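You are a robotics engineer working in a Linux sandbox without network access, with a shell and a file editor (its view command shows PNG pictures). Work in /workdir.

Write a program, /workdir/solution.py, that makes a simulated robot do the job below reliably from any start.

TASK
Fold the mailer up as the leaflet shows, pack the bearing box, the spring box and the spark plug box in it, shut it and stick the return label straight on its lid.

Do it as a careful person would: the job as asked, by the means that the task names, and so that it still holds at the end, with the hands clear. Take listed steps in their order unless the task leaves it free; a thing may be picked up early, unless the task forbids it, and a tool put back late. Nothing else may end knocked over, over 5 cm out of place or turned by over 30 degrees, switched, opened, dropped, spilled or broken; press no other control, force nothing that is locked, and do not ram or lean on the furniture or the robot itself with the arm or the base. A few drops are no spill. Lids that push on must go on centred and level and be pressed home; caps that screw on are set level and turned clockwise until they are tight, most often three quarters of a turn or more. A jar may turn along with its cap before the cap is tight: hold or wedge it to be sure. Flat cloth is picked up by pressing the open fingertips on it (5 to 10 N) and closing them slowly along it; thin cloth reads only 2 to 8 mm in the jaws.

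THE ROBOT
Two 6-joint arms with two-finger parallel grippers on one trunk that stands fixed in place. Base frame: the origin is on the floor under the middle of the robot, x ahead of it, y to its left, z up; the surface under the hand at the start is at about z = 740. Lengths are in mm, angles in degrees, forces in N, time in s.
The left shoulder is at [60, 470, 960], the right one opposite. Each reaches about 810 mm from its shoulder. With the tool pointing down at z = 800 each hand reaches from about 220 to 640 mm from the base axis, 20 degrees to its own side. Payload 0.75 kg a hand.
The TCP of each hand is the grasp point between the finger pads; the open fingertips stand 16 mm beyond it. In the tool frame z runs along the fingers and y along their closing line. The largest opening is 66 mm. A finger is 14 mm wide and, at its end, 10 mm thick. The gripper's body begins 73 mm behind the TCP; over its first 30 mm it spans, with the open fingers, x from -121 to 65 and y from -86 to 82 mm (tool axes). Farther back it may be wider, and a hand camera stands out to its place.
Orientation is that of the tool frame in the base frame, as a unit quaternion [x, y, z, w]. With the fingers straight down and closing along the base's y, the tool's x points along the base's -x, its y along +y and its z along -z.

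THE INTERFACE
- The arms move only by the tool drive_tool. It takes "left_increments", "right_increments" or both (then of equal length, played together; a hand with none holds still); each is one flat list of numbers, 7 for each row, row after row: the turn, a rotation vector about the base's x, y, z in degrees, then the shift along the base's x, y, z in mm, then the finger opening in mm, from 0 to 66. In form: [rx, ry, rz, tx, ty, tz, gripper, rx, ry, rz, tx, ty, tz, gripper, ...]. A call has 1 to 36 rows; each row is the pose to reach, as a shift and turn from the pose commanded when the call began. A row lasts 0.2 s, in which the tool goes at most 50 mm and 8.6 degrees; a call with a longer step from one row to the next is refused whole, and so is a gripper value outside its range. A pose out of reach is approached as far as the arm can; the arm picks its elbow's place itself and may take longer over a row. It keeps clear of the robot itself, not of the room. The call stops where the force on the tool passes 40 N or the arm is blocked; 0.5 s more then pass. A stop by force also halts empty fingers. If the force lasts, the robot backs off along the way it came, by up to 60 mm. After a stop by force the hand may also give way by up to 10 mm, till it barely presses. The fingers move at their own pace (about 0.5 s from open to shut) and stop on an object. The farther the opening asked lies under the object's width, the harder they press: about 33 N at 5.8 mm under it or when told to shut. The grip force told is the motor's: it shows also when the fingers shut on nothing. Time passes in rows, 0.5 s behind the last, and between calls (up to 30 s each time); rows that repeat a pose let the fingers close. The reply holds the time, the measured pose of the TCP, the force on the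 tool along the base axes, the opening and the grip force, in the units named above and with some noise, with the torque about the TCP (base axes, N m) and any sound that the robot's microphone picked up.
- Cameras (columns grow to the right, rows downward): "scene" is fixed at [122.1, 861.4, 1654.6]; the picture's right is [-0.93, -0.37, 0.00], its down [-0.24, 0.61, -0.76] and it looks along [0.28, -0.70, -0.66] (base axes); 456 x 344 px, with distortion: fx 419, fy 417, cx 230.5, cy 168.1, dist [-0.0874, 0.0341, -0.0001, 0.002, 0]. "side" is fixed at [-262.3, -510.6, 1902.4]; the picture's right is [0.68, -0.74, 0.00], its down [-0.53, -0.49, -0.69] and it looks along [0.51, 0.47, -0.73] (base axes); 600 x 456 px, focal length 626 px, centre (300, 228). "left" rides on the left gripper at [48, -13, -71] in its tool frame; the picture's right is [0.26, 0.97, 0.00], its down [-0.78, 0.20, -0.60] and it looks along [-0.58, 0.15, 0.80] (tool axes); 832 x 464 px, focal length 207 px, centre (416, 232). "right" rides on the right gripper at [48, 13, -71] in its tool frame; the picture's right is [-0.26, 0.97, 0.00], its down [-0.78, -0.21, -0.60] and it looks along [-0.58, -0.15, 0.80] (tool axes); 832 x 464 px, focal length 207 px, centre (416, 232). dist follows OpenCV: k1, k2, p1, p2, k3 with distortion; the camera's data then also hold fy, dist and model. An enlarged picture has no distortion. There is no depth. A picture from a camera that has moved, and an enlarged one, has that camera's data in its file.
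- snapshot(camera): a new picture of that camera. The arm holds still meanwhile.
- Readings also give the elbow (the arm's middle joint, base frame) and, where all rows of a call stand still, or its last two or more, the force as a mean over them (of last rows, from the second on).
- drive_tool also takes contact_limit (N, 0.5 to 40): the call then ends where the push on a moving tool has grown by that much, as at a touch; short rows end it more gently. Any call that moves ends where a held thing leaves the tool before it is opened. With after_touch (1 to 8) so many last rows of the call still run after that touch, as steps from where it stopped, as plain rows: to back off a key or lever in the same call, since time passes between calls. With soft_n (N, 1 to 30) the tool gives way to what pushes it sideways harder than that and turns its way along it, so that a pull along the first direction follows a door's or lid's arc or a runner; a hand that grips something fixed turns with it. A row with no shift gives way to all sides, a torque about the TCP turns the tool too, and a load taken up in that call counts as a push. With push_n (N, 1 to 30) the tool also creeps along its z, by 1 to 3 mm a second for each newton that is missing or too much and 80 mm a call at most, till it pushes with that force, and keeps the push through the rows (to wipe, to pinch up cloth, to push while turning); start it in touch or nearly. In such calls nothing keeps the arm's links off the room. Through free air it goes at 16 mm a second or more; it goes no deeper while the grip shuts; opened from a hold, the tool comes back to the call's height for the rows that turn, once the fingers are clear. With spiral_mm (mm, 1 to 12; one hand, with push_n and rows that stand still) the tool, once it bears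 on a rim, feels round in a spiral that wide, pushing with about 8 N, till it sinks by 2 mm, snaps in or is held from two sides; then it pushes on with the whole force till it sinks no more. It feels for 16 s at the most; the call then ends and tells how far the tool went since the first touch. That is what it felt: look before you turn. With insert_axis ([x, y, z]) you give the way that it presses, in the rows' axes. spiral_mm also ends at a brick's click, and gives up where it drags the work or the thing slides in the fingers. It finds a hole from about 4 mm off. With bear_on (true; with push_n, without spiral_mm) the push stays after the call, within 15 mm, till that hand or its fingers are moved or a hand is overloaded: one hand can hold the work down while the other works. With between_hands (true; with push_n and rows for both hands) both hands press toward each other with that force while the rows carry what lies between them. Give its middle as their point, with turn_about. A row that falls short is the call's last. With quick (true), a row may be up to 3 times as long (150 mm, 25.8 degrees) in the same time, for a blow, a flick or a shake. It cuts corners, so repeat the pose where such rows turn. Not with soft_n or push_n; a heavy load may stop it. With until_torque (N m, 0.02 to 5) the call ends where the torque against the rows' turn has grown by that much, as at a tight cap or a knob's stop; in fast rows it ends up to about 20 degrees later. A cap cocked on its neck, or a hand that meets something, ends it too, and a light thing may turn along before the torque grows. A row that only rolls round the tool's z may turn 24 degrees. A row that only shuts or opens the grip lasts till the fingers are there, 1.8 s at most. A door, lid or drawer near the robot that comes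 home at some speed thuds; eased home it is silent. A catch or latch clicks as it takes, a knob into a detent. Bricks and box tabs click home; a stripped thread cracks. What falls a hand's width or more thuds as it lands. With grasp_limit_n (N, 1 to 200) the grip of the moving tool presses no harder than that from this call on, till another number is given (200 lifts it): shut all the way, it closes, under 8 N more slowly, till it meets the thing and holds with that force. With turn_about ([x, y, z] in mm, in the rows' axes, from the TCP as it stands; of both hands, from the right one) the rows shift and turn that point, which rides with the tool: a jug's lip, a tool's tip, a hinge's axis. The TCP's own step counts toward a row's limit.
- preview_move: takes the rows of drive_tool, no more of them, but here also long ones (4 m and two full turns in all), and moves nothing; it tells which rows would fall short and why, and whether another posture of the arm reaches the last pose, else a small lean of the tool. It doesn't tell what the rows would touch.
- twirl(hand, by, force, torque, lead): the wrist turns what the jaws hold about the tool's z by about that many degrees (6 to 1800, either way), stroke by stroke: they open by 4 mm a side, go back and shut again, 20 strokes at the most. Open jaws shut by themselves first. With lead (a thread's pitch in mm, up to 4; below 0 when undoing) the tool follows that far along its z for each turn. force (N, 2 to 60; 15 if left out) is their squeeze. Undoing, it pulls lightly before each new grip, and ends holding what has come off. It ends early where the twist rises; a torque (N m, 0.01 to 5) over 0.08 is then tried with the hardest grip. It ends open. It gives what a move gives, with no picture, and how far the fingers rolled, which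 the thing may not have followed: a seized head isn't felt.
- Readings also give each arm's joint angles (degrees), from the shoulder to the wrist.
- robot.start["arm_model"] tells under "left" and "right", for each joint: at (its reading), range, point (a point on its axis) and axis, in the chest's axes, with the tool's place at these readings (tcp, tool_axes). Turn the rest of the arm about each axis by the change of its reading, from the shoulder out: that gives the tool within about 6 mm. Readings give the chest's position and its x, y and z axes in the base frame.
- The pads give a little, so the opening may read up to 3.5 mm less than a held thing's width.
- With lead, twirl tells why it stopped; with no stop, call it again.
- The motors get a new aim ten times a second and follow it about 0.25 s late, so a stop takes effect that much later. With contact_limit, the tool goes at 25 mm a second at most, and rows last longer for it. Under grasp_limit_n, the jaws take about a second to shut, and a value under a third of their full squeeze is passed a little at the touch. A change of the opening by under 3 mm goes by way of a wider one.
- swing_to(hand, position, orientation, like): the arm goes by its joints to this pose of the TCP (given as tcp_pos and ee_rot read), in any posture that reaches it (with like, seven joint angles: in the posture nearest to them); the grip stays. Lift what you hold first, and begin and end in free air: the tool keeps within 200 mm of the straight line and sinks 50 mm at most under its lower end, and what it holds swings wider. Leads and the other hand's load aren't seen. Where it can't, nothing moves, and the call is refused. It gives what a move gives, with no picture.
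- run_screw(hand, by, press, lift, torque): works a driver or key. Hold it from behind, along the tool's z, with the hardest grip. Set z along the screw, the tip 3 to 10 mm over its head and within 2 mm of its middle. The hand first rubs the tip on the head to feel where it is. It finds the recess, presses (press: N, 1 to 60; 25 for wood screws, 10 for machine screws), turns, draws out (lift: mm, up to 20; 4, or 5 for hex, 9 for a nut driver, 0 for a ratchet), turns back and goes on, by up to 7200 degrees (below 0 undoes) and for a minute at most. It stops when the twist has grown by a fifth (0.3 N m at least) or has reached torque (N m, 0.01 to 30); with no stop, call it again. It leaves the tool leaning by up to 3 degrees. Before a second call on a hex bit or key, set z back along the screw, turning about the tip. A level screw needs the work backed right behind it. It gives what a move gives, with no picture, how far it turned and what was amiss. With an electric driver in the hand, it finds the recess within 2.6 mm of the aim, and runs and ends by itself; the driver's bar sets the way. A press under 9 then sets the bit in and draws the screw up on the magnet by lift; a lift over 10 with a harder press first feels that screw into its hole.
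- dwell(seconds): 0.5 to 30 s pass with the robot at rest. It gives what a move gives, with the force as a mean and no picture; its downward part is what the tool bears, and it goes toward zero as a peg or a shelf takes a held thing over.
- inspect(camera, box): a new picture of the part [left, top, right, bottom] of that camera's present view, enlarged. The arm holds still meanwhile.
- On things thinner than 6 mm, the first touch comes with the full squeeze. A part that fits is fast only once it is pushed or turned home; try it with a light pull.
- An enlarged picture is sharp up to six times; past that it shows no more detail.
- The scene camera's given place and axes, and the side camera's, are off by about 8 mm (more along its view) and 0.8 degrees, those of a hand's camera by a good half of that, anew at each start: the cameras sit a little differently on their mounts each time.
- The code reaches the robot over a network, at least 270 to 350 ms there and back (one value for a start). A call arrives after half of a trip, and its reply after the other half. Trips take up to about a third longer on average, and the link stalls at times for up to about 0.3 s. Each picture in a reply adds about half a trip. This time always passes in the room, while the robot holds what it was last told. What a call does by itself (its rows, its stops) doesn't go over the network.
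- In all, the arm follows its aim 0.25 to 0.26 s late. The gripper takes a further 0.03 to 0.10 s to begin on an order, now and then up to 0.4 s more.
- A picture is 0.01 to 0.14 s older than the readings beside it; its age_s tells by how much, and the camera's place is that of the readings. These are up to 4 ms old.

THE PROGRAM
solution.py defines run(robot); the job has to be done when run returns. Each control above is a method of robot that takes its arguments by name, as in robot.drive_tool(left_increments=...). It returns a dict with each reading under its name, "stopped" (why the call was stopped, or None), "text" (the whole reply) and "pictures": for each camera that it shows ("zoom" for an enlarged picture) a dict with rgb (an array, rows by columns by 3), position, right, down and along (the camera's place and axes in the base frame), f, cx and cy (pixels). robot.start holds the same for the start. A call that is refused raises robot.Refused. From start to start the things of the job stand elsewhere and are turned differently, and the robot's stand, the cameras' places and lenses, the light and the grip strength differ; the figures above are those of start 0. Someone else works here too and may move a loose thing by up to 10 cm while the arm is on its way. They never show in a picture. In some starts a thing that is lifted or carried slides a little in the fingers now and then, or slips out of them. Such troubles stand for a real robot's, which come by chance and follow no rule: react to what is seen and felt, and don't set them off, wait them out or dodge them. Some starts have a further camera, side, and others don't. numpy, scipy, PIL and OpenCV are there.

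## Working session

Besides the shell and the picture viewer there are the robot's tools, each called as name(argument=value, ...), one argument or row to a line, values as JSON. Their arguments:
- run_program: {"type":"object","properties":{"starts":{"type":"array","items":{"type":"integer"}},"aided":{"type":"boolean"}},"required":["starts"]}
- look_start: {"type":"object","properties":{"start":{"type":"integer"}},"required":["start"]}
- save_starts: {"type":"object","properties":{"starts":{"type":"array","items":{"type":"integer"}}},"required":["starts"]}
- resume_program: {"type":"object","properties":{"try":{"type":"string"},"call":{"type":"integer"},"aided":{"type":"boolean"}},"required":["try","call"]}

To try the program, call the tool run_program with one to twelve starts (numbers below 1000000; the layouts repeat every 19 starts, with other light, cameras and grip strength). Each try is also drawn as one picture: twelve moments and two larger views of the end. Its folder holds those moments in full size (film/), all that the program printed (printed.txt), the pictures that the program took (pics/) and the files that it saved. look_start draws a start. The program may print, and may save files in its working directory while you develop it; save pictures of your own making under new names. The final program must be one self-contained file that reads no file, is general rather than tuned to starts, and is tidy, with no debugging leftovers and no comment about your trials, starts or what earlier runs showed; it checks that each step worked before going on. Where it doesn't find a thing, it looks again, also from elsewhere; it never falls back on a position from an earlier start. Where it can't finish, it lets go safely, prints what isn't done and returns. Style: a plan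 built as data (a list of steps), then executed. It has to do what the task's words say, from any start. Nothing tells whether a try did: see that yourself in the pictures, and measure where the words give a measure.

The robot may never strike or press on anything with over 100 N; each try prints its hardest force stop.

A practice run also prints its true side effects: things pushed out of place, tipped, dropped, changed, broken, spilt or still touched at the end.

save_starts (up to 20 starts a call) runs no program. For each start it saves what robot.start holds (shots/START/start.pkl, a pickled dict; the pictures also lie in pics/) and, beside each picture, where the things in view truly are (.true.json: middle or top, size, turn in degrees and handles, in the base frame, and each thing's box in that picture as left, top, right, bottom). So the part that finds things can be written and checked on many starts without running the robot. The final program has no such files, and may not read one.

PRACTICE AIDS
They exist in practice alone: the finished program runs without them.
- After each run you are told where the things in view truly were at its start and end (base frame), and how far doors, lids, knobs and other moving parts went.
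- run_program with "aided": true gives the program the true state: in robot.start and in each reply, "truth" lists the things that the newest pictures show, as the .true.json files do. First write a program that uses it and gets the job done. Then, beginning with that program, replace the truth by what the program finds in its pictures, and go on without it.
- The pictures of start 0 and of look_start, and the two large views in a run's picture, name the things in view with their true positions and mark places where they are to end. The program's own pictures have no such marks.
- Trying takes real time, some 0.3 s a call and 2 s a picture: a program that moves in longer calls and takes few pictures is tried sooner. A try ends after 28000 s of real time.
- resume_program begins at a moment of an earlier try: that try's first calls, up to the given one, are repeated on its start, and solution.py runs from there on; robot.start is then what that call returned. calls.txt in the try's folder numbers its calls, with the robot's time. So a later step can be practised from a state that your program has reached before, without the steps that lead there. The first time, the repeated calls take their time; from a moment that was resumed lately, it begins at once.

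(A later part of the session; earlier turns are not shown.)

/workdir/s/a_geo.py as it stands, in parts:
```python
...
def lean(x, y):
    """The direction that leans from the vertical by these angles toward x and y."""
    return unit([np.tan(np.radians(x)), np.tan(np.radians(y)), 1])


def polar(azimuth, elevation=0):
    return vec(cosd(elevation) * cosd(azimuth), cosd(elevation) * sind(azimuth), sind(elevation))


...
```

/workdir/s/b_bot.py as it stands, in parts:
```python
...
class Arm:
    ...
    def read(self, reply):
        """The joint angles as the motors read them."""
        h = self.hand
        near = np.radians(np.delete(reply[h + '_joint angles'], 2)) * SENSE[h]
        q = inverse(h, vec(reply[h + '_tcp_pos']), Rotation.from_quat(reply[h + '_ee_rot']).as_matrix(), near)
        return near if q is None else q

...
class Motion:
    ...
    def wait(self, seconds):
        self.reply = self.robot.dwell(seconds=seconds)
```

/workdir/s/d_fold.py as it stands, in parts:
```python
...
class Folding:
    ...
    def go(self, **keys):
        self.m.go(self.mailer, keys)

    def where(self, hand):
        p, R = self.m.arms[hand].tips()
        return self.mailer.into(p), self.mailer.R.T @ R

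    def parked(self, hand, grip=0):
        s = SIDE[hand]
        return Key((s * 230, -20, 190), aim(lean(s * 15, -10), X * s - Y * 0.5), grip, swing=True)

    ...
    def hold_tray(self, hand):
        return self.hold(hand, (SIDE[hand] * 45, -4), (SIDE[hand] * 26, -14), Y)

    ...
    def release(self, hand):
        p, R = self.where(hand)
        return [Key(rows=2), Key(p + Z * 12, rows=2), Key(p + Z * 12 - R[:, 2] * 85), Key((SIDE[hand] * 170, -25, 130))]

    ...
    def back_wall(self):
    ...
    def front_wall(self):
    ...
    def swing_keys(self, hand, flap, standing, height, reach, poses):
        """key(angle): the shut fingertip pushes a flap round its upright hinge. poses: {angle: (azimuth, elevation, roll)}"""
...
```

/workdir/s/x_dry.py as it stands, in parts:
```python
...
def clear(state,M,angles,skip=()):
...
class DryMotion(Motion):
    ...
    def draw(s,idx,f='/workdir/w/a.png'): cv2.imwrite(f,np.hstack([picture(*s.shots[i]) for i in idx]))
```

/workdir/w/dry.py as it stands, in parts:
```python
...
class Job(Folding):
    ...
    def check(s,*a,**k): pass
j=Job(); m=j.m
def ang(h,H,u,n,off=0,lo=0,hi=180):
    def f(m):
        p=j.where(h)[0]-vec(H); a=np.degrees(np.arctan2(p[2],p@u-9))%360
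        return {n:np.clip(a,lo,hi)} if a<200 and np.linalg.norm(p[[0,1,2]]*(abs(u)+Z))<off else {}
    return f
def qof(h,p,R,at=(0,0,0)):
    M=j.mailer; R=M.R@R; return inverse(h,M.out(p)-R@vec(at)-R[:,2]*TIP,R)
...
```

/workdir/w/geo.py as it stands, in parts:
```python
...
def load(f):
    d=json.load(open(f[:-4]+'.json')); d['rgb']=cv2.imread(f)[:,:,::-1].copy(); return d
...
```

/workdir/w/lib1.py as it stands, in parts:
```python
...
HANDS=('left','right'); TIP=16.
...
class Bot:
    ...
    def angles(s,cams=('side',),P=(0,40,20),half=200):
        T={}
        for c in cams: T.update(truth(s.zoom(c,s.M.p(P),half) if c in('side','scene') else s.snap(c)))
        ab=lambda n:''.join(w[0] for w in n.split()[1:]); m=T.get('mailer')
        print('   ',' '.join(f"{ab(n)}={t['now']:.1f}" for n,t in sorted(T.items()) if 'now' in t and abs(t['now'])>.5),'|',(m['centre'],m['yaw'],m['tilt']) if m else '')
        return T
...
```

```bash
cd /workdir && cat s/x_dry.py s/x_dev.py w/dry.py; cat w/last.sh w/p.sh; cat solution.py
```

```text
# offline checker: import after exec of parts
import pickle
np.set_printoptions(precision=1, suppress=True, linewidth=200)
def _samples(poly):
    P=[a+(b-a)*t for a,b in zip(poly,np.roll(poly,-1,0)) for t in np.linspace(0,1,int(np.linalg.norm(b-a)/4)+1,endpoint=False)]
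    lo,hi=poly.min(0),poly.max(0)
    P+=[(x,y,1.5) for x in np.arange(lo[0],hi[0],7) for y in np.arange(lo[1],hi[1],7) if cv2.pointPolygonTest(poly[:,:2].astype(np.float32),(float(x),float(y)),False)>0]
    return np.array(P)
SAMP={n:_samples(p[3]) for n,p in PANELS.items()}
_G={}
PN=['fing','fing','rail','cube','d405','wrist']
def gmodel(g):
    g=round(g/2)*2
    if g not in _G:
        out=[]
        for V in gripper_parts(g):
            H=ConvexHull(V); E={tuple(sorted((s[i],s[i-1]))) for s in H.simplices for i in range(3)}
            P=np.array([V[a]+(V[b]-V[a])*t for a,b in E for t in np.linspace(0,1,int(np.linalg.norm(V[a]-V[b])/12)+2)])
            out.append((np.unique(H.equations.round(5),axis=0),P,V))
        _G[g]=out
    return _G[g]
def clear(state,M,angles,skip=()):
    "state: {hand:(q,grip)} -> {(hand,part,thing):distance}"
    out={}; placed=fold_up(angles); W={}
    cards={n:M.out(SAMP[n]@R.T+t) for n,(R,t) in placed.items()}
    for h,(q,g) in state.items():
        p,R,pts,_=chain(h,q); p=p+R[:,2]*TIP; W[h]=(p,R,gmodel(g),pts)
    for h,(p,R,G,pts) in W.items():
        loc={n:(P-p)@R for n,P in cards.items()}
        for (E,P,V),pn in zip(G,PN):
            def put(k,d): out[h,pn,k]=min(d,out.get((h,pn,k),1e9))
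            for n,L in loc.items():
                if pn=='fing' and cards[n][:,2].max()<TABLE+4: continue
                put(n,(L@E[:,:3].T+E[:,3]).max(1).min()-1.5)
            Q=p+P@R.T
            if pn!='fing': put('table',Q[:,2].min()-TABLE)
            put('platform',np.maximum(Q[:,0]-178,Q[:,2]-836).min()); put('leaflet',(635+.25*(Q[:,2]-TABLE)-Q[:,0]).min())
            if h=='left' and 'right' in W:
                p2,R2,G2,pts2=W['right']; L=(Q-p2)@R2
                for (E2,P2,V2),pn2 in zip(G2,PN):
                    put('R'+pn2,max((L@E2[:,:3].T+E2[:,3]).max(1).min(),-99)); put('R'+pn2,((p2+P2@R2.T-p)@R@E[:,:3].T+E[:,3]).max(1).min())
        F=pts[2]+(pts[3]-pts[2])*np.linspace(0,1,8)[:,None]
        out[h,'arm','platform']=np.maximum(F[:,0]-178,F[:,2]-836).min()-42
        out[h,'joint','limit']=leeway(q)
    return out
def picture(state,M,angles,s=.75):
    views=[(X,-Y,Z),(X,-Z,-Y),(Y,-Z,X)]; ims=[]
    for k,(a,b,d) in enumerate(views):
        im=np.full((int((480 if k==0 else 330)*s),int(620*s),3),255,np.uint8); o=np.array([310,300 if k<2 else 300])*s
        items=[(p[3]@R.T+t,(90,150,200)) for (n,p),(R,t) in zip(PANELS.items(),fold_up(angles).values())]
        items.append((M.into(block((100,178),(-300,400),(773,836))),(200,200,200)))
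        for h,(q,g) in state.items():
            p,R=forward(h,q); p=p+R[:,2]*TIP
            items+=[(M.into(p+V@R.T),(90,200,90) if h=='left' else (220,140,110)) for V in gripper_parts(g)]
        for P,c in sorted(items,key=lambda i:(i[0]@d).mean()):
            uv=(np.c_[P@a,P@b]*s+o).astype(np.int32)
            if c!=(90,150,200): uv=cv2.convexHull(uv)
            ov=im.copy(); cv2.fillPoly(ov,[uv],c); im=cv2.addWeighted(ov,.55,im,.45,0); cv2.polylines(im,[uv],True,(0,0,0),1)
        ims.append(im)
    return np.vstack(ims)
class DryMotion(Motion):
    def __init__(s):
        s.arms={h:Arm(h) for h in HANDS}; s.time=0; s.worst={}; s.shots=[]; s.angles={}; s.M=None; s.expect=None; s.n=0; s.limit=12
        for h,a in s.arms.items():
            a.q=inverse(h,vec(330,-SIDE[h]*300,960),aim(Z,-X)); a.push=np.zeros(3); a.grip=0
    def go(s,frame,keys,**o):
        routes={h:s.arms[h].route(frame,k) for h,k in keys.items() if k}; n=max(map(len,routes.values())); worst={}; s.n+=1
        for i in range(n):
            for h,r in routes.items(): a=s.arms[h]; a.q,a.push,a.grip=r[min(i,len(r)-1)]
            if s.expect: s.angles.update(s.expect(s))
            st={h:(a.q,a.grip) for h,a in s.arms.items()}
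            if s.limit>-50:
                for k,d in clear(st,s.M,s.angles).items():
                    if d<worst.get(k,(s.limit,))[0]: worst[k]=(d,i)
        s.time+=n*.2+.9; s.shots.append((st,s.M,dict(s.angles)))
        if s.limit>-50: print(f"#{len(s.shots)-1} n{n}",' '.join(f"{k[0][0]}.{k[1]}/{k[2].replace('right ','r').replace('left ','l')}={d:.0f}@{i}" for k,(d,i) in sorted(worst.items(),key=lambda x:x[1][0])[:7]))
    def measured(s,h): return s.arms[h].tips()
    def wait(s,t): s.time+=t
    def draw(s,idx,f='/workdir/w/a.png'): cv2.imwrite(f,np.hstack([picture(*s.shots[i]) for i in idx]))

# ---- dev harness
import pickle, sys
np.set_printoptions(precision=1, suppress=True, linewidth=200)
CAL={0:[[.8,.44,-.56,-.96,2.9,-.3],[.12,.2,-.14,-.06,.78,-1.0]],13:[[.63,-.13,-.01,-1.37,.07,1.2],[1.22,.15,.03,-2.66,-2.07,2.3]]}
def logs(d):
    out=[]
    with open(d+'/log.pkl','rb') as f:
        while True:
            try: out.append(pickle.load(f))
            except EOFError: return out
TN={'front wall':'front','back wall':'back','lid':'lid','tuck flap':'tuck'}
for _h in HANDS: TN.update({f'{_h} {a}':f'{_h} {b}' for a,b in (('outer wall','outer'),('wall top','top'),('inner wall','inner'),('front ear','front ear'),('back ear','back ear'),('lid wing','wing'))})
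def true_angles(T): return {TN[t['name'][7:]]:t['now'] for t in T if 'now' in t and t['name'][7:] in TN}
def short(A): return ' '.join(f"{''.join(w[0] for w in n.split()) if ' ' in n else n}={a:.0f}" for n,a in A.items() if abs(a)>=1.5)
class DevMotion(Motion):
    verbose=True; expect=None
    def start(s,k):
        s.c0=pickle.load(open(f'/workdir/shots/{k}/start.pkl','rb'))['pictures']; s.angles={}
        if s.reply['time']>0:
            d='/workdir/runs/'+RESUME[0]; t=float([l.split()[1] for l in open(d+'/calls.txt') if l.split()[0]==str(RESUME[1])][0])
            l=min([l for l in logs(d) if 'state' in l],key=lambda l:abs(l['r']['time']-t)); assert abs(l['r']['time']-t)<3
            for h in HANDS: s.arms[h].__dict__.update(l['state'][h])
            s.M=Frame(*l['M']); s.angles=l['angles']
        else:
            for h,o in zip(HANDS,CAL[k]): s.arms[h].offset=np.radians(o); s.settle(h)
    def rec(s,**k):
        with open('log.pkl','ab') as f: pickle.dump(dict(state={h:dict(a.__dict__) for h,a in s.arms.items()},M=(*s.M.origin[:2],s.M.yaw),angles=s.angles,r={k:v for k,v in s.reply.items() if k not in('pictures','text','arm_model')},**k),f)
    def go(s,frame,keys,**o):
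        try: Motion.go(s,frame,keys,**o)
        finally:
            s.rec()
            if s.verbose: print(f"t{s.reply['time']:.0f}",*[f"{h[0]}{frame.into(s.measured(h)[0]).round().astype(int).tolist()} e{(frame.R.T@(s.measured(h)[0]-s.arms[h].tips()[0])).round().astype(int).tolist()}".replace(', ',',')+(f" g{s.opening(h):.0f}" if s.opening(h)>1 else '') for h in keys if keys[h]],*[l for l in s.reply['text'].split('\n') if not l.startswith(('left','right','chest','time'))])
    def see(s,cams=('side','scene'),P=(0,20,50),half=190,pose=False):
        T={}
        for cam in cams:
            if cam in HANDS: r=s.robot.snapshot(camera=cam)
            else:
                c=s.c0[cam]; Q=s.M.out(P)-c['position']; z=Q@c['along']; u,v=c['cx']+c['f']*(Q@c['right'])/z,c['cy']+c['f']*(Q@c['down'])/z; d=half*c['f']/z; H,W=c['rgb'].shape[:2]; dx=d*W/H
                r=s.robot.inspect(camera=cam,box=[int(round(x)) for x in (max(0,u-dx),max(0,v-d),min(W,u+dx),min(H,v+d))])
            s.reply={**s.reply,**r}; T.update({t['name']:t for t in r['truth']}); s.rec(pic=r['pictures'],cam=cam)
        A=true_angles(T.values()); s.angles={**s.angles,**A}; m=T.get('mailer')
        if pose and m:
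            src,dst=[(0,0)],[m['centre'][:2]]; pl=fold_up(s.angles)
            for t in T.values():
                n=TN.get(t['name'][7:])
                if n and n.split()[-1] in('outer','inner','top','front','back','lid') :
                    R,tt=pl[n]; o=PANELS[n][3]; c=(o.min(0)+o.max(0))/2
                    if n.endswith('inner'): c[0]=np.sign(c[0])*204.3
                    src.append((R@c+tt)[:2]); dst.append(t['centre'][:2])
            a,b=np.array(src)@[1,1j],np.array(dst)@[1,1j]; z=((b-b.mean())*np.conj(a-a.mean())).sum(); z/=abs(z); o=b.mean()-z*a.mean()
            s.M=Frame(o.real-s.bias[0],o.imag-s.bias[1],np.degrees(np.angle(z))); s.rec()
        print('   ',short(A),'|',(m['centre'],m['yaw'],m['tilt']) if m else '',np.r_[s.M.origin[:2],s.M.yaw] if pose else '')
        return T
    bias=(3.8,-.7)
import sys
for f in ('a_geo','b_bot','d_fold','x_dry'): exec(open(f'/workdir/s/{f}.py').read())
class Job(Folding):
    def __init__(s): s.m=DryMotion(); s.mailer=s.m.M=Frame(*HOME)
    def check(s,*a,**k): pass
j=Job(); m=j.m
def ang(h,H,u,n,off=0,lo=0,hi=180):
    def f(m):
        p=j.where(h)[0]-vec(H); a=np.degrees(np.arctan2(p[2],p@u-9))%360
        return {n:np.clip(a,lo,hi)} if a<200 and np.linalg.norm(p[[0,1,2]]*(abs(u)+Z))<off else {}
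    return f
def qof(h,p,R,at=(0,0,0)):
    M=j.mailer; R=M.R@R; return inverse(h,M.out(p)-R@vec(at)-R[:,2]*TIP,R)
def search(f,x0,sd,n=400,seed=0):
    "maximise f (returns dict of clearances) by a soft minimum"
    r=np.random.default_rng(seed)
    def val(x):
        d=f(x)
        return -1e3 if d is None else -4*np.log(np.exp(-np.clip(list(d.values()),-40,60)/4).sum())
    x=vec(x0); v=val(x); s=1.
    for i in range(n):
        y=x+r.normal(size=len(x))*sd*s*(r.random(len(x))<.6); w=val(y)
        if w>v: x,v=y,w
        s=max(.12,1-i/n)
    d=f(x); print(x.round(0),round(v,1),[(k,round(c)) for k,c in sorted(d.items(),key=lambda i:i[1])[:6]] if d else None); return x
#!/bin/bash
# usage: last.sh cols scale pattern
cd /workdir; D=$(ls -d runs/* | tail -1); python3 w/mont.py w/a.png ${1:-4} ${2:-1} $(ls $D/pics/*.png | grep -v 000_ | grep -E "${3:-.}")
#!/bin/bash
cd /workdir; cat $(ls -d runs/* | tail -1)/printed.txt
RESUME=('021_start0',18)
import numpy as np, cv2, pickle
from scipy.spatial.transform import Rotation as Rot
np.set_printoptions(precision=1, suppress=True, linewidth=200)
HANDS=('left','right'); TIP=16.
def unit(v):
    v=np.asarray(v,float); return v/np.linalg.norm(v)
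def rot(axis,deg): return Rot.from_rotvec(unit(axis)*np.radians(deg)).as_matrix()
def rv(R): return np.degrees(Rot.from_matrix(R).as_rotvec())
def vr(v): return Rot.from_rotvec(np.radians(v)).as_matrix()
def tool(z,y):
    z=unit(z); y=np.asarray(y,float); y=unit(y-z*(y@z)); return np.column_stack([np.cross(y,z),y,z])
def sind(a): return np.sin(np.radians(a))
def cosd(a): return np.cos(np.radians(a))
DOWN=tool([0,0,-1],[0,1,0])
def project(c,P):
    P=np.asarray(P,float)-np.asarray(c['position'],float)
    z=P@np.asarray(c['along']); x=P@np.asarray(c['right'])/z; y=P@np.asarray(c['down'])/z
    if c.get('dist') is not None:
        k1,k2,p1,p2,k3=c['dist']; r2=x*x+y*y; s=1+k1*r2+k2*r2*r2+k3*r2**3
        x,y=x*s+2*p1*x*y+p2*(r2+2*x*x), y*s+p1*(r2+2*y*y)+2*p2*x*y
    return np.stack([c['cx']+c['f']*x,c['cy']+c.get('fy',c['f'])*y],-1)
SHOULDER={'left':np.array([60.,470,960]),'right':np.array([60.,-470,960])}
QSIGN={'left':np.array([-1,1,1,-1,1,-1.]),'right':np.ones(6)}
UPPER=np.array([59.55,0,300.]); FORE=300.; HAND=199.8
QLO=np.radians([-175,-104,2,-175,-105,-175]); QHI=np.radians([175,70,178,175,126,175])
def Ry(a): c,s=np.cos(a),np.sin(a); return np.array([[c,0,s],[0,1,0],[-s,0,c]])
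def Rz(a): c,s=np.cos(a),np.sin(a); return np.array([[c,-s,0],[s,c,0],[0,0,1]])
def joints(reply,h): return np.radians(np.delete(reply[h+'_joint angles'],2))*QSIGN[h]
def chain(h,q):
    R0=Rz(q[0]); R1=R0@Ry(q[1]); e=SHOULDER[h]+R1@UPPER; R2=R1@Ry(q[2]); w=e+R2[:,2]*FORE
    R3=R2@Rz(q[3]); R4=R3@Ry(q[4]); R=R4@Rz(q[5]); p=w+R[:,2]*HAND
    pts=np.array([SHOULDER[h],SHOULDER[h],e,w,w,w]); ax=np.array([[0,0,1],R0[:,1],R0[:,1],R2[:,2],R3[:,1],R4[:,2]])
    return p,R,pts,ax
def fk(h,q): return chain(h,q)[:2]
def ik(h,p,R,near=None):
    w=p-R[:,2]*HAND-SHOULDER[h]; a=np.arctan2(w[1],w[0]); r=np.hypot(w[0],w[1]); d=np.linalg.norm(w); L=np.linalg.norm(UPPER); o=np.arctan2(UPPER[0],UPPER[2])
    c=(d*d-L*L-FORE**2)/(2*L*FORE)
    if abs(c)>1: return None
    e=np.arccos(c); s=np.arctan2(r,w[2])-np.arctan2(FORE*np.sin(e),L+FORE*np.cos(e))-o; e+=o
    W=(Rz(a)@Ry(s+e)).T@R; best=None
    for sg in (1,-1):
        t=sg*np.arccos(np.clip(W[2,2],-1,1)); f=np.arctan2(sg*W[1,2],sg*W[0,2]); ro=np.arctan2(sg*W[2,1],-sg*W[2,0])
        q=np.array([a,s,e,f,t,ro])
        if near is None: return q
        if best is None or np.abs(q-near).sum()<np.abs(best-near).sum(): best=q
    return best
def inlim(q,m=3): return q is not None and np.all(q>QLO+np.radians(m)) and np.all(q<QHI-np.radians(m))
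STIFF=np.array([180,260,500,70,280,10.])
def gtorque(h,q):
    p,R,pts,ax=chain(h,q); e,w=pts[2],pts[3]; s=pts[0]
    ms=[(0.79,s+(e-s)*.85,1),(0.32,e+(w-e)*.35,2),(0.41,e+(w-e)*.85,3),(0.115,w+R[:,2]*47,4),(0.65,w+R[:,2]*95-R[:,0]*12,5)]
    t=np.zeros(6)
    for m,c,j in ms: t[:j+1]+=(ax[:j+1]*np.cross((c-pts[:j+1])/1000,[0,0,-9.81*m])).sum(1)
    return t
def jac(h,q):
    p,R,pts,ax=chain(h,q); return np.cross(ax,(p+R[:,2]*TIP-pts)/1000)
def sag(h,q):
    t=gtorque(h,q)
    return np.radians(t*[0,.18,.125,1,.6,2.8]),np.radians(np.array([.17,.43,.3,.25,.33,.2])+abs(t)*[0,.095,.04,0,0,0])
class K:
    "key pose: p = point between the fingertips, R, opening g, push f (N), n rows, side: which fingertip p means"
    def __init__(s,p=None,R=None,g=None,f=None,n=None,side=0,joint=False): s.p,s.R,s.g,s.f,s.n,s.side,s.joint=p,R,g,f,n,side,joint
class Frame:
    def __init__(s,c,yaw,z=740):
        s.o=np.array([c[0],c[1],z],float); s.R=rot([0,0,1],yaw)
    def p(s,*x): return s.o+s.R@np.array(x,float).ravel()
    def v(s,*x): return s.R@np.array(x,float).ravel()
    def inv(s,p): return s.R.T@(np.asarray(p)-s.o)
    def tool(s,z,y): return tool(s.v(z),s.v(y))
def truth(r): return {t['name']:t for t in r.get('truth',[])}
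class Bot:
    def __init__(s,robot,off):
        s.r=robot; s.last=robot.start; s.off=dict(zip(HANDS,np.radians(off))); s.M=None
        s.cmd={};s.des={};s.sign={h:np.zeros(6) for h in HANDS}; s.q={}; s.g={h:robot.start[h+'_opening'] for h in HANDS}
        st=None; s.t0=0
        if robot.start['time']>0:
            d='/workdir/runs/'+RESUME[0]; t=float([l.split()[1] for l in open(d+'/calls.txt') if l.split()[0]==str(RESUME[1])][0])
            st=min([l for l in logs(d) if l['kw']!='pic'],key=lambda l:abs(l['r']['time']-t))['state']
        if st: s.cmd,s.des,s.sign,s.q,s.g=st
        else:
            for h in HANDS: s.sync(h)
    def qread(s,h):
        L=s.last; q=joints(L,h); return ik(h,np.array(L[h+'_tcp_pos']),Rot.from_quat(L[h+'_ee_rot']).as_matrix(),q)
    def pose(s,h):
        p,R=fk(h,s.qread(h)+s.off[h]); return p+R[:,2]*TIP,R
    def sync(s,h):
        q=s.qread(h); p,R=fk(h,q-sag(h,q)[0])
        s.last=s.r.swing_to(hand=h,position=list(p),orientation=list(Rot.from_matrix(R).as_quat()),like=s.last[h+'_joint angles'])
        s.cmd[h]=(p,R); s.q[h]=q+s.off[h]; s.des[h]=(*s.pose(h),np.zeros(3))
    def path(s,h,keys,v,w):
        p,R,f=s.des[h]; g=s.g[h]; q=s.q[h]; out=[]
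        for k in keys:
            R1=R if k.R is None else k.R; g1=g if k.g is None else k.g; f1=np.zeros(3) if k.f is None else np.asarray(k.f,float)
            p1=p if k.p is None else np.asarray(k.p,float)-R1[:,1]*k.side*g1/2; d=rv(R1@R.T)
            if k.joint:
                q0=q; q1=ik(h,p1-R1[:,2]*TIP,R1); n=int(np.degrees(abs(q1-q0)).dot([.25,.25,.25,.12,.15,.12]))+2
                assert inlim(q1),(h,np.degrees(q1))
            else: n=k.n or max(1,int(np.ceil(max(np.linalg.norm(p1-p)/v,np.linalg.norm(d)/w))))
            for t in np.arange(1,n+1)/n:
                if k.joint: q=q0+(q1-q0)*t; pt,Rt=fk(h,q); pt=pt+Rt[:,2]*TIP
                else:
                    pt,Rt=p+(p1-p)*t,vr(d*t)@R; q=ik(h,pt-Rt[:,2]*TIP,Rt,q); assert inlim(q,1),(h,pt,None if q is None else np.degrees(q))
                out.append((pt,Rt,f+(f1-f)*t,g+(g1-g)*t if k.n else g1,q))
            p,R,f,g=p1,R1,f1,g1
        return out
    def go(s,v=25,w=5,show=True,**kw):
        paths={h:s.path(h,kw.pop(h),v,w) for h in HANDS if h in kw}; n=max(map(len,paths.values())); rows={h:[] for h in paths}
        prev={h:s.cmd[h] for h in paths}
        for i in range(n):
            new={}
            for h,P in paths.items():
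                p,R,f,g,q=P[min(i,len(P)-1)]; tq=jac(h,q)@f/STIFF; tq0=jac(h,q)@s.des[h][2]/STIFF
                s.sign[h]=np.clip(s.sign[h]+np.degrees(q+tq-s.q[h]-tq0)/.08,-1,1); s.q[h]=q; s.des[h]=(p,R,f); s.g[h]=g
                c,b=sag(h,q); new[h]=fk(h,q-s.off[h]-c+b*s.sign[h]+tq)
            m=int(max(max(np.linalg.norm(new[h][0]-prev[h][0])/49,np.linalg.norm(rv(new[h][1]@prev[h][1].T))/8.5) for h in paths))+1
            for h in paths:
                rows[h]+=[(prev[h][0]+(new[h][0]-prev[h][0])*t,vr(rv(new[h][1]@prev[h][1].T)*t)@prev[h][1],s.g[h]) for t in np.arange(1,m+1)/m]
            prev=new
        for a in range(0,len(next(iter(rows.values()))),36):
            args={h+'_increments':[float(x) for p,R,g in rows[h][a:a+36] for x in (*rv(R@s.cmd[h][1].T),*(p-s.cmd[h][0]),g)] for h in rows}
            s.last=s.r.drive_tool(**args,**kw)
            for h in rows: s.cmd[h]=rows[h][a:a+36][-1][:2]
            s.rec(kw)
            if s.last['stopped']: raise RuntimeError(s.last['stopped'])
        if show:
            for h in rows: s.show(h)
        extra=[l for l in s.last['text'].split('\n') if not l.startswith(('left','right','chest','time','stop'))]
        if extra: print('   ',extra)
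    def force(s,h):
        "push of the fingertips on the world, from the joints' deflection"
        q=s.qread(h); c,b=sag(h,q); t=(ik(h,*s.cmd[h],q)-q+c-b*s.sign[h])*STIFF
        return np.linalg.solve(jac(h,q)[:3],t[:3])
    def show(s,h):
        p,R=s.pose(h); M=s.M
        print(f"t{s.last['time']:.0f} {h[0]} p{M.inv(p)} e{M.R.T@(p-s.des[h][0])} F{M.R.T@s.force(h)} g{s.last[h+'_opening']}")
    def rec(s,kw,pic=None,r=None):
        with open('log.pkl','ab') as f: pickle.dump(dict(state=(s.cmd,s.des,s.sign,s.q,s.g),kw=kw,pic=pic,r={k:v for k,v in (r or s.last).items() if k not in('pictures','text','arm_model')}),f)
    def snap(s,cam):
        r=s.r.snapshot(camera=cam); s.rec('pic',r['pictures'],{**s.last,**r}); return r
    def zoom(s,cam,P,half):
        c=s.c0[cam]; u,v=project(c,P); d=half*c['f']/((np.asarray(P)-c['position'])@c['along'])
        H,W=c['rgb'].shape[:2]; dx=d*W/H
        r=s.r.inspect(camera=cam,box=[int(round(x)) for x in (max(0,u-dx),max(0,v-d),min(W,u+dx),min(H,v+d))]); s.rec('pic',r['pictures'],{**s.last,**r}); return r
    def angles(s,cams=('side',),P=(0,40,20),half=200):
        T={}
        for c in cams: T.update(truth(s.zoom(c,s.M.p(P),half) if c in('side','scene') else s.snap(c)))
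        ab=lambda n:''.join(w[0] for w in n.split()[1:]); m=T.get('mailer')
        print('   ',' '.join(f"{ab(n)}={t['now']:.1f}" for n,t in sorted(T.items()) if 'now' in t and abs(t['now'])>.5),'|',(m['centre'],m['yaw'],m['tilt']) if m else '')
        return T
CAL={0:([[.8,.44,-.56,-.96,2.9,-.3],[.12,.2,-.14,-.06,.78,-1.0]],(370.2,-21.1),-84.0),13:([[.63,-.13,-.01,-1.37,.07,1.2],[1.22,.15,.03,-2.66,-2.07,2.3]],(330.6,15.8),-88.24)}
def pick(h,p,R):
    "R or R rolled half a turn, whichever keeps the roll joint nearer its middle"
    return min((R,R@np.diag([-1,-1,1.])),key=lambda R:abs(ik(h,p-R[:,2]*TIP,R)[5]))
def setup(robot,k):
    b=Bot(robot,CAL[k][0]); b.M=Frame(*CAL[k][1:]); b.c0=pickle.load(open(f'/workdir/shots/{k}/start.pkl','rb'))['pictures']; return b,b.M
def logs(d):
    out=[]
    with open(d+'/log.pkl','rb') as f:
        while True:
            try: out.append(pickle.load(f))
            except EOFError: return out
Z=np.array([0,0,1.])
def arc(M,H,u,r,a,t,sd,g,n=None,lift=0):
    u=unit(u); R=M.tool(-u*sind(t)-Z*cosd(t),u*sd)
    return K(M.p(np.asarray(H)+u*r*cosd(a)+Z*(r*sind(a)+lift)),R,g,side=sd,n=n)
def KO(p,R,o,g=None,**k): return K(np.asarray(p)-R@np.array(o,float),R,g,**k)
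def hold(b,h,P,lean,f=20,y=(0,1,0)):
    M=b.M; p=M.p(*P,3); R=pick(h,p,M.tool(-np.array([*lean,1.]),y))
    b.go(**{h:[K(p+Z*60,R,0,joint=True),K(p+Z*6,R,0),K(p,R,0,n=2),K(p,R,0,f=-Z*f,n=3)]})
def run(robot):
    b,M=setup(robot,0); M.o=M.p(0,2,0)
    H=np.array([55.,-56.5,1.5]); u=np.array([0,-1.,0])
    s=np.sign(pick('right',M.p(H),M.tool(-Z,u))[:,1]@M.v(u))
    b.go(left=[K(M.p(-35,22,3),n=3),K(M.p(-45,22,12),n=2),K(M.p(-60,40,12),n=2),K(M.p(-60,40,3),n=2),K(M.p(-60,40,3),f=-Z*25,n=3)])
    def pose(rr,a,Ft=0,**k):
        d=u*cosd(a)+Z*sind(a); n=Z*cosd(a)-u*sind(a); t=np.interp(a,[60,180],[25,5])
        R=M.tool(-u*sind(t)-Z*cosd(t)-[.3,0,0],u*s)
        return KO(M.p(H+d*rr-n*1.5),R,(0,-s*9,0),0,f=M.v(Ft*n),**k)
    b.go(right=[pose(95,65),pose(75,55),pose(48,55)])
    for amax,wait in ((120,0),(140,15),(160,0),(160,20),(178,0)):
        print('==',amax,wait)
        for A in ((75,90,105),np.linspace(105,amax,6)):
            b.go(right=[pose(48,a,np.clip((a-70)*.12,0,9),n=2) for a in A]); print(M.R.T@b.last['right_force'])
        if wait: b.last=robot.dwell(seconds=wait)
        b.angles()
        for A in (np.linspace(amax,105,6),(90,75,60)):
            b.go(right=[pose(48,a,np.clip((a-70)*.12,0,9),n=1) for a in A]); print(M.R.T@b.last['right_force'])
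        b.angles()
```

View /workdir/start0/pics/000_side.png

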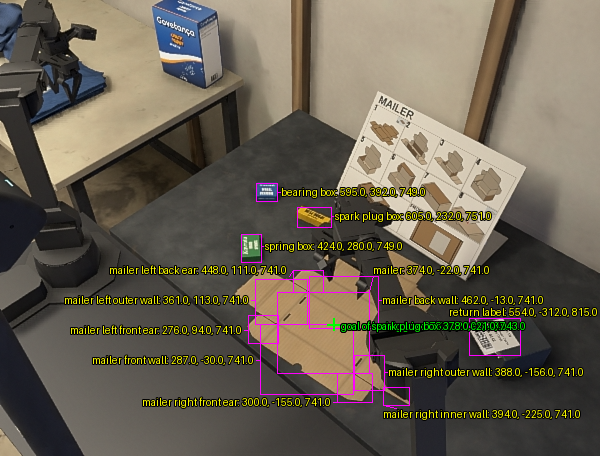

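```bash
cd /workdir && cat w/cal.py && python3 - <<'E'
import json
for t in json.load(open('shots/0/pics/000_side.true.json'))[:60] if True else []:
    print(t)
E
```

```text
import sys,pickle,numpy as np,cv2
exec(open('/workdir/w/lib0.py').read()); exec(open('/workdir/w/kin.py').read())
from scipy.optimize import least_squares
from scipy.ndimage import map_coordinates
def logs(d):
    out=[]
    with open(d+'/log.pkl','rb') as f:
        while True:
            try: out.append(pickle.load(f))
            except EOFError: return out
HALF=[(0,-109),(5,-110.3),(9,-114),(10.5,-119.5),(100,-119.5),(100,-117.5),(127,-115),(151.5,-101.5),(151.5,-63),(148.5,-60),(148.4,-57.5),(166,-57.5),(166,-53.5),(233,-50.5),(233,-40),(236,-38),(236,-20),(233,-18),(233,18),(236,20),(236,38),(233,40),(233,50.5),(166,53.5),(166,57.5),(148.4,57.5),(148.5,60),(151.5,63),(151.5,101.5),(127,115),(100,117.5),(100,119.5),(100,122.5),(110,127),(122,136),(135,152),(145,168),(145,203),(92,222),(92,229.5),(87,229.5),(87,265),(84,275),(77,282.5),(66.5,285.5),(0,285.5)]
def outline(H=HALF):
    H=np.array(H,float); return np.vstack([H,(H[::-1]*[-1,1])[1:-1]])
def samples(poly,step=5,z=3):
    P=[];T=[]
    for a,b in zip(poly,np.roll(poly,-1,0)):
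        L=np.linalg.norm(b-a)
        if L<8: continue
        n=int(L/step)
        for t in (np.arange(n)+.5)/n: P.append([*(a+(b-a)*t),z]); T.append([*((b-a)/L),0])
    return np.array(P),np.array(T)
def camRT(c): return np.column_stack([c['right'],c['down'],c['along']]),np.array(c['position'],float)
def withpose(c,R,t): return dict(c,position=t,right=R[:,0],down=R[:,1],along=R[:,2])
def finger_mask(c,p,R,g,grow=9):
    m=np.zeros(c['rgb'].shape[:2],np.uint8)
    for s in (1,-1):
        V=np.array([(x*w,s*(g/2+y),16-d) for d,w,ys in ((0,5,(0,1)),(58,29,(5,26)),(70,29,(6,26))) for x in (1,-1) for y in ys])
        uv=project(c,p+V@R.T); cv2.fillConvexPoly(m,cv2.convexHull(np.clip(uv,-3000,3000).astype(np.int32)),1)
    return cv2.dilate(m,np.ones((2*grow+1,)*2,np.uint8))
def cardness(rgb):
    f=rgb.astype(np.float32); return f[...,0]-f[...,2]*.8
def fit_cam(c,P,T,mask=None,ranges=(30,20,12,8,5,3,3,2)):
    img=cardness(c['rgb']); R0,t0=camRT(c); x=np.zeros(6); H,W=img.shape
    cam=lambda x: withpose(c,Rot.from_rotvec(x[:3]/57.3).as_matrix()@R0,t0+x[3:])
    for r in ranges:
        im=cv2.GaussianBlur(img,(0,0),max(.6,r/10)); cc=cam(x)
        uv=project(cc,P); t=project(cc,P+T*.5)-uv; n=np.stack([t[:,1],-t[:,0]],1); n/=np.linalg.norm(n,axis=1)[:,None]
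        n*=np.sign(((project(cc,P+np.cross(T,[0,0,1])*.5)-uv)*n).sum(1))[:,None]
        ok=((P-cc['position'])@cc['along']>20)&(uv[:,0]>3)&(uv[:,0]<W-4)&(uv[:,1]>3)&(uv[:,1]<H-4)
        s=np.arange(-r-1,r+1.01,.5); S=uv[:,None]+n[:,None]*s[None,:,None]
        v=map_coordinates(im,[S[...,1]-.5,S[...,0]-.5],order=1,mode='nearest'); g=v[:,:-2]-v[:,2:]
        if mask is not None: g[map_coordinates(mask,[S[...,1],S[...,0]],order=0,mode='nearest')[:,1:-1]>0]=0
        k=np.clip((g*np.exp(-.5*(s[1:-1]/r)**2)).argmax(1),1,g.shape[1]-2); i=np.arange(len(k))
        a,b,d=g[i,k-1],g[i,k],g[i,k+1]; off=s[1:-1][k]+.5*np.clip(.5*(a-d)/(a-2*b+d-1e-6),-1,1)
        ok&=b>.35*np.percentile(b[ok],85); q=uv+n*off[:,None]
        res=lambda x: np.r_[((project(cam(x),P[ok])-q[ok])*n[ok]).sum(1),x[:3]/6*r/5,x[3:]/15*r/5]
        o=least_squares(res,x,loss='cauchy',f_scale=max(.3,r/5)); x=o.x
    e=o.fun[:-6]
    return cam(x),x,np.median(abs(e)),(abs(e)<.7).sum(),(P[ok],q[ok],n[ok],e)
def draw(c,poly,z=3):
    im=c['rgb'][:,:,::-1].copy(); ok=(poly-c['position'])@c['along']>10
    uv=project(c,poly)
    for i in range(len(uv)):
        if ok[i] and ok[i-1]: cv2.line(im,tuple((uv[i]*16-8).astype(int)),tuple((uv[i-1]*16-8).astype(int)),(0,255,0),1,cv2.LINE_AA,4)
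    return im
def gtorque(h,q):
    p,R,pts,ax=chain(h,q); e,w=pts[2],pts[3]; s=pts[0]
    ms=[(0.79,s+(e-s)*.85,1),(0.32,e+(w-e)*.35,2),(0.41,e+(w-e)*.85,3),(0.115,w+R[:,2]*47,4),(0.65,w+R[:,2]*95-R[:,0]*12,5)]
    t=np.zeros(6)
    for m,c,j in ms:
        for k in range(j+1): t[k]+=ax[k]@np.cross((c-pts[k])/1000,[0,0,-9.81*m])
    return tTraceback (most recent call last):
  File "<stdin>", line 2, in <module>
KeyError: slice(None, 60, None)
```

```bash
cd /workdir && python3 - <<'E'
import json
d=json.load(open('shots/0/pics/000_side.true.json'))
for k,v in d.items():
    if isinstance(v,list):
        for t in v: print(t)
    else: print(k,v)
E
cat > w/t.py <<'E'
exec(open('/workdir/w/dry.py').read())
m.expect=ang('left',(-106,56.5,0),Y,'back',200)
j.back_wall()
m.angles['back']=86; m.expect=ang('right',(55,-56.5,0),-Y,'front',80)
j.front_wall()
m.draw([1,2,4,8])
E
python3 w/t.py
```

```text
time_s 0.0
{'name': 'mailer', 'centre': [374.0, -22.0, 741.0], 'size': [206.0, 113.0, 3.0], 'yaw': -84.0, 'tilt': 0, 'foot_top_z': [740.0, 743.0], 'box': [277, 292, 369, 373]}
{'name': 'bearing box', 'centre': [595.0, 392.0, 749.0], 'size': [54.0, 54.0, 19.0], 'yaw': -48.0, 'tilt': 0, 'foot_top_z': [740.0, 759.0], 'box': [256, 183, 277, 201]}
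{'name': 'mailer inside', 'top': [378.0, -21.0, 743.0], 'size': [162.0, 86.0], 'yaw': -84.0}
{'name': 'spring box', 'centre': [424.0, 280.0, 749.0], 'size': [75.0, 46.0, 18.0], 'yaw': 48.0, 'tilt': 0, 'foot_top_z': [740.0, 758.0], 'box': [241, 234, 261, 262]}
{'name': 'spark plug box', 'centre': [605.0, 232.0, 751.0], 'size': [88.0, 24.0, 22.0], 'yaw': 101.0, 'tilt': 0, 'foot_top_z': [740.0, 762.0], 'box': [297, 207, 331, 227]}
{'name': 'return label', 'centre': [554.0, -312.0, 815.0], 'size': [70.0, 80.0, 0.0], 'yaw': -120.0, 'tilt': 0, 'foot_top_z': [814.0, 816.0], 'box': [469, 318, 520, 355]}
{'name': 'mailer front wall', 'centre': [287.0, -30.0, 741.0], 'moves': 'turns', 'axis': [-0.1, 1.0, 0.0], 'pivot': [318.0, -27.0, 741.0], 'now': 0.0, 'shut_open': [90.0, 0.0], 'box': [260, 324, 353, 394]}
{'name': 'mailer right outer wall', 'centre': [388.0, -156.0, 741.0], 'moves': 'turns', 'axis': [-1.0, -0.1, 0.0], 'pivot': [384.0, -125.0, 741.0], 'now': -0.0, 'shut_open': [90.0, 0.0], 'box': [354, 355, 384, 390]}
{'name': 'mailer right front ear', 'centre': [300.0, -155.0, 741.0], 'handles': [[306.0, -174.0, 741.0]], 'moves': 'turns', 'axis': [-1.0, -0.1, 0.0], 'pivot': [296.0, -130.0, 741.0], 'now': -0.0, 'shut_open': [90.0, 0.0], 'box': [337, 373, 372, 402]}
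{'name': 'mailer right wall top', 'centre': [391.0, -191.0, 741.0], 'moves': 'turns', 'axis': [-1.0, -0.1, 0.0], 'pivot': [391.0, -187.0, 741.0], 'now': 0.0, 'shut_open': [90.0, 0.0]}
{'name': 'mailer back wall', 'centre': [462.0, -13.0, 741.0], 'moves': 'turns', 'axis': [0.1, -1.0, 0.0], 'pivot': [430.0, -16.0, 741.0], 'now': -0.0, 'shut_open': [90.0, 0.0], 'box': [309, 276, 378, 328]}
{'name': 'mailer right back ear', 'centre': [473.0, -138.0, 741.0], 'handles': [[471.0, -157.0, 741.0]], 'moves': 'turns', 'axis': [-1.0, -0.1, 0.0], 'pivot': [472.0, -112.0, 741.0], 'now': 0.0, 'shut_open': [90.0, 0.0]}
{'name': 'mailer right inner wall', 'centre': [394.0, -225.0, 741.0], 'handles': [[397.0, -248.0, 741.0]], 'moves': 'turns', 'axis': [-1.0, -0.1, 0.0], 'pivot': [391.0, -194.0, 741.0], 'now': 0.0, 'shut_open': [90.0, 0.0], 'box': [383, 387, 409, 405]}
{'name': 'mailer left front ear', 'centre': [276.0, 94.0, 741.0], 'handles': [[278.0, 114.0, 741.0]], 'moves': 'turns', 'axis': [1.0, 0.1, 0.0], 'pivot': [276.0, 69.0, 741.0], 'now': -0.0, 'shut_open': [90.0, 0.0], 'box': [248, 315, 278, 343]}
{'name': 'mailer left outer wall', 'centre': [361.0, 113.0, 741.0], 'moves': 'turns', 'axis': [1.0, 0.1, 0.0], 'pivot': [364.0, 81.0, 741.0], 'now': -0.0, 'shut_open': [90.0, 0.0], 'box': [255, 279, 307, 324]}
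{'name': 'mailer left back ear', 'centre': [448.0, 111.0, 741.0], 'handles': [[442.0, 130.0, 741.0]], 'moves': 'turns', 'axis': [1.0, 0.1, 0.0], 'pivot': [453.0, 86.0, 741.0], 'now': 0.0, 'shut_open': [90.0, 0.0], 'box': [293, 270, 323, 292]}
#0 n28 
#1 n30 r.rail/lid=-14@1 r.rail/rwing=-13@1 l.fing/lwing=2@26 l.fing/tuck=3@22 l.fing/lid=4@26 l.rail/leaflet=8@25
#2 n35 l.fing/lwing=-5@19 l.fing/lid=1@17 l.fing/tuck=4@20 l.rail/leaflet=12@0
#3 n15 l.fing/lwing=-1@0 l.fing/lid=6@0 r.rail/platform=8@7
#4 n18 l.fing/lwing=-3@17 l.fing/lid=5@17
#5 n13 l.fing/lwing=-1@0 l.fing/lid=5@1 l.fing/tuck=10@6Traceback (most recent call last):
  File "/workdir/w/t.py", line 5, in <module>
    j.front_wall()
    ~~~~~~~~~~~~^^
  File "<string>", line 78, in front_wall
  File "<string>", line 17, in go
  File "<string>", line 67, in go
  File "<string>", line 58, in route
Failed: the left hand cannot go straight to [341.  95. 744.]
```

```bash
cd /workdir && cat > w/t.py <<'E'
exec(open('/workdir/w/dry.py').read())
for h in HANDS:
  s=SIDE[h]
  for az in range(0,360,30):
    R=aim(lean(s*26,-14),polar(az)*(s,1,1)); q=qof(h,(s*45,-4,4.5),R)
    A={'back':86,'front':84}
    d=clear({h:(q,0)},j.mailer,A)
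    print(h,az,np.degrees(q).round(),[(k[1:],round(c)) for k,c in sorted(d.items(),key=lambda i:i[1])[:3]])
E
python3 w/t.py
```

```text
left 0 [-50.  31. 116. -54.   7.  95.] [(('rail', 'front'), -1), (('rail', 'left front ear'), -1), (('rail', 'left wing'), 0)]
left 30 [-50.  31. 116. -54.   7. 125.] [(('rail', 'left front ear'), -9), (('rail', 'front'), -1), (('fing', 'front'), 3)]
left 60 [-50.  31. 116. -54.   7. 152.] [(('rail', 'left front ear'), -9), (('rail', 'front'), -1), (('fing', 'front'), 2)]
left 90 [-50.  31. 116. -54.   7. 179.] [(('joint', 'limit'), -4), (('d405', 'left front ear'), 10), (('fing', 'left front ear'), 10)]
left 120 [ -50.   31.  116.  -54.    7. -152.] [(('fing', 'front'), 3), (('d405', 'left front ear'), 4), (('cube', 'lid'), 9)]
left 150 [ -50.   31.  116.  -54.    7. -119.] [(('rail', 'left wing'), 1), (('fing', 'front'), 2), (('rail', 'front'), 4)]
left 180 [-50.  31. 116. -54.   7. -85.] [(('rail', 'front'), -1), (('rail', 'left front ear'), -1), (('rail', 'left wing'), 0)]
left 210 [-50.  31. 116. -54.   7. -55.] [(('rail', 'left front ear'), -9), (('rail', 'front'), -1), (('fing', 'front'), 3)]
left 240 [-50.  31. 116. -54.   7. -28.] [(('d405', 'left wing'), -17), (('rail', 'left front ear'), -9), (('cube', 'front'), -2)]
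left 270 [-50.  31. 116. -54.   7.  -1.] [(('d405', 'left wing'), -22), (('d405', 'lid'), -13), (('cube', 'front'), -7)]
left 300 [-50.  31. 116. -54.   7.  28.] [(('d405', 'lid'), -14), (('cube', 'left front ear'), -12), (('cube', 'front'), -8)]
left 330 [-50.  31. 116. -54.   7.  61.] [(('cube', 'left front ear'), -13), (('cube', 'front'), -5), (('rail', 'left wing'), 1)]
right 0 [ 59.  40.  96.   8.  16. -42.] [(('rail', 'front'), -1), (('rail', 'right front ear'), -1), (('rail', 'right wing'), 0)]
right 30 [ 59.  40.  96.   8.  16. -72.] [(('rail', 'right front ear'), -9), (('rail', 'front'), -1), (('fing', 'front'), 3)]
right 60 [ 59.  40.  96.   8.  16. -99.] [(('rail', 'right front ear'), -9), (('rail', 'front'), -1), (('fing', 'front'), 2)]
right 90 [  59.   40.   96.    8.   16. -126.] [(('d405', 'right front ear'), 10), (('fing', 'right front ear'), 10), (('rail', 'right front ear'), 11)]
right 120 [  59.   40.   96.    8.   16. -155.] [(('fing', 'front'), 3), (('d405', 'right front ear'), 4), (('cube', 'lid'), 9)]
right 150 [ 59.  40.  96.   8.  16. 172.] [(('rail', 'right wing'), 1), (('fing', 'front'), 2), (('joint', 'limit'), 3)]
right 180 [ 59.  40.  96.   8.  16. 138.] [(('rail', 'front'), -1), (('rail', 'right front ear'), -1), (('rail', 'right wing'), 0)]
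right 210 [ 59.  40.  96.   8.  16. 108.] [(('rail', 'right front ear'), -9), (('rail', 'front'), -1), (('fing', 'front'), 3)]
right 240 [59. 40. 96.  8. 16. 81.] [(('d405', 'right wing'), -18), (('rail', 'right front ear'), -9), (('cube', 'front'), -2)]
right 270 [59. 40. 96.  8. 16. 54.] [(('d405', 'right wing'), -22), (('d405', 'lid'), -13), (('cube', 'front'), -7)]
right 300 [59. 40. 96.  8. 16. 25.] [(('d405', 'lid'), -14), (('cube', 'right front ear'), -12), (('cube', 'front'), -8)]
right 330 [59. 40. 96.  8. 16. -8.] [(('cube', 'right front ear'), -13), (('cube', 'front'), -5), (('rail', 'right wing'), 1)]
```

```bash
cd /workdir && python3 - <<'E'
import re
s=open('s/d_fold.py').read()
s=s.replace("return Key((s * 230, -20, 190), aim(lean(s * 15, -10), X * s - Y * 0.5), grip, swing=True)","return Key((s * 250, -40, 170), aim(lean(s * 10, -5), X * s + Y * 0.3), grip, swing=True)")
s=s.replace("(SIDE[hand] * 45, -4), (SIDE[hand] * 26, -14), Y)","(SIDE[hand] * 45, -4), (SIDE[hand] * 15, -11), Y)")
s+='''

    def fold_ear(self, hand, wall, angle=155):
        s, w = SIDE[hand], 1 if wall == 'back' else -1
        poses = {'front': {0: (-3, 49, 48), 80: (-23, 46, 6), 155: (-1, 46, 24)},
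                 'back': {0: (-17, 44, -62), 80: (-24, 43, 23), 155: (-23, 36, -1)}}[wall]
        key = self.swing_keys(hand, f'{hand} {wall} ear', self.angles, w * 74, 40, poses)
        start = key(0, 10)
        self.go(**{hand: [Key(start.p + (s * 50, 0, 60), start.R, 0, swing=True), Key(start.p + (s * 20, 0, 10)), start]
                   + [key(a) for a in np.linspace(0, angle, 12)]})
        self.check()
        self.m.wait(15)
        end = key(80, 12)
        self.go(**{hand: [key(a, 2, 1) for a in np.linspace(angle, 85, 8)] + [end, Key(end.p + (s * 60, 0, 30))]})
        self.check()
'''
open('s/d_fold.py','w').write(s)
E
cat > w/t.py <<'E'
exec(open('/workdir/w/dry.py').read())
j.angles=m.angles
def ang(h,H,u,n,lo,hi,xr):
    def f(m):
        p=j.where(h)[0]-vec(H); a=np.degrees(np.arctan2(p[2],p@u-9))%360; r=np.hypot(p[2],p@u-9)
        if a<200 and lo<r<hi and abs(p[0])<xr and (a<m.angles.get(n,0)+15): return {n:max(a,m.angles.get(n,0)*(.6 if m.angles.get(n,0)>140 else 1) if 0 else a)}
        return {}
    return f
m.expect=ang('left',(-106,56.5,0),Y,'back',140,175,10)
j.back_wall()
m.angles['back']=86; m.expect=ang('right',(55,-56.5,0),-Y,'front',45,75,10)
j.front_wall()
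m.angles['front']=84; m.expect=None
for h in ('right','left'):
    j.go(**{h:[j.parked(h)],OTHER[h]:[j.parked(OTHER[h])]})
    j.go(**{OTHER[h]:j.hold_tray(OTHER[h])})
    for w in ('back','front'):
        print(h,w); n=f'{h} {w} ear'
        m.angles[n]=0
        import types
        def ex(m):
            p=j.where(h)[0]; s=SIDE[h]; ws=1 if w=='back' else -1
            d=vec(s*p[0]-100,-(ws*p[1]-56.5)); 
            if np.linalg.norm(d)>52 or p[2]>35: return {}
            return {n:max(np.degrees(np.arctan2(d[1],d[0]))+14,0)}
        m.expect=ex
        j.fold_ear(h,w); m.angles[n]=92; m.expect=None
    j.go(**{OTHER[h]:j.release(OTHER[h])})
E
python3 w/t.py
```

```text
#0 n28 
#1 n30 l.fing/lwing=2@26 l.fing/lid=4@26 l.fing/tuck=4@24 l.rail/leaflet=8@25
#2 n35 l.fing/lwing=-5@19 l.fing/lid=1@17 l.fing/tuck=4@20 l.rail/leaflet=12@0
#3 n15 l.fing/lwing=-1@0 l.fing/lid=6@0 r.rail/platform=8@7
#4 n18 l.fing/lwing=-3@17 l.fing/lid=5@17
#5 n13 l.fing/lwing=-1@0 l.fing/lid=5@1 l.fing/tuck=11@5
#6 n23 l.cube/lwing=11@18 l.cube/lid=11@22
#7 n21 l.d405/Rd405=-19@17 l.wrist/Rd405=3@12 r.rail/platform=4@18 r.fing/front=7@17 l.cube/lwing=11@0 l.cube/lid=11@0 l.rail/Rrail=12@15
#8 n33 l.d405/Rd405=-19@5 r.fing/front=-3@9 l.wrist/Rd405=-2@17 r.rail/platform=4@1 l.rail/Rwrist=10@5 l.cube/lwing=11@27 l.cube/lid=11@27
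#9 n13 r.fing/front=-2@0 l.rail/Rd405=7@6 l.cube/lwing=11@2 l.cube/lid=11@2
#10 n16 r.fing/front=-2@0
#11 n12 r.fing/front=-2@3
#12 n12 
#13 n26 l.cube/lwing=11@21 l.cube/lid=11@25
right backTraceback (most recent call last):
  File "/workdir/w/t.py", line 27, in <module>
    j.fold_ear(h,w); m.angles[n]=92; m.expect=None
    ~~~~~~~~~~^^^^^
  File "<string>", line 110, in fold_ear
  File "<string>", line 17, in go
  File "<string>", line 67, in go
  File "<string>", line 46, in route
Failed: the right hand cannot reach [ 436. -140.  817.]
```

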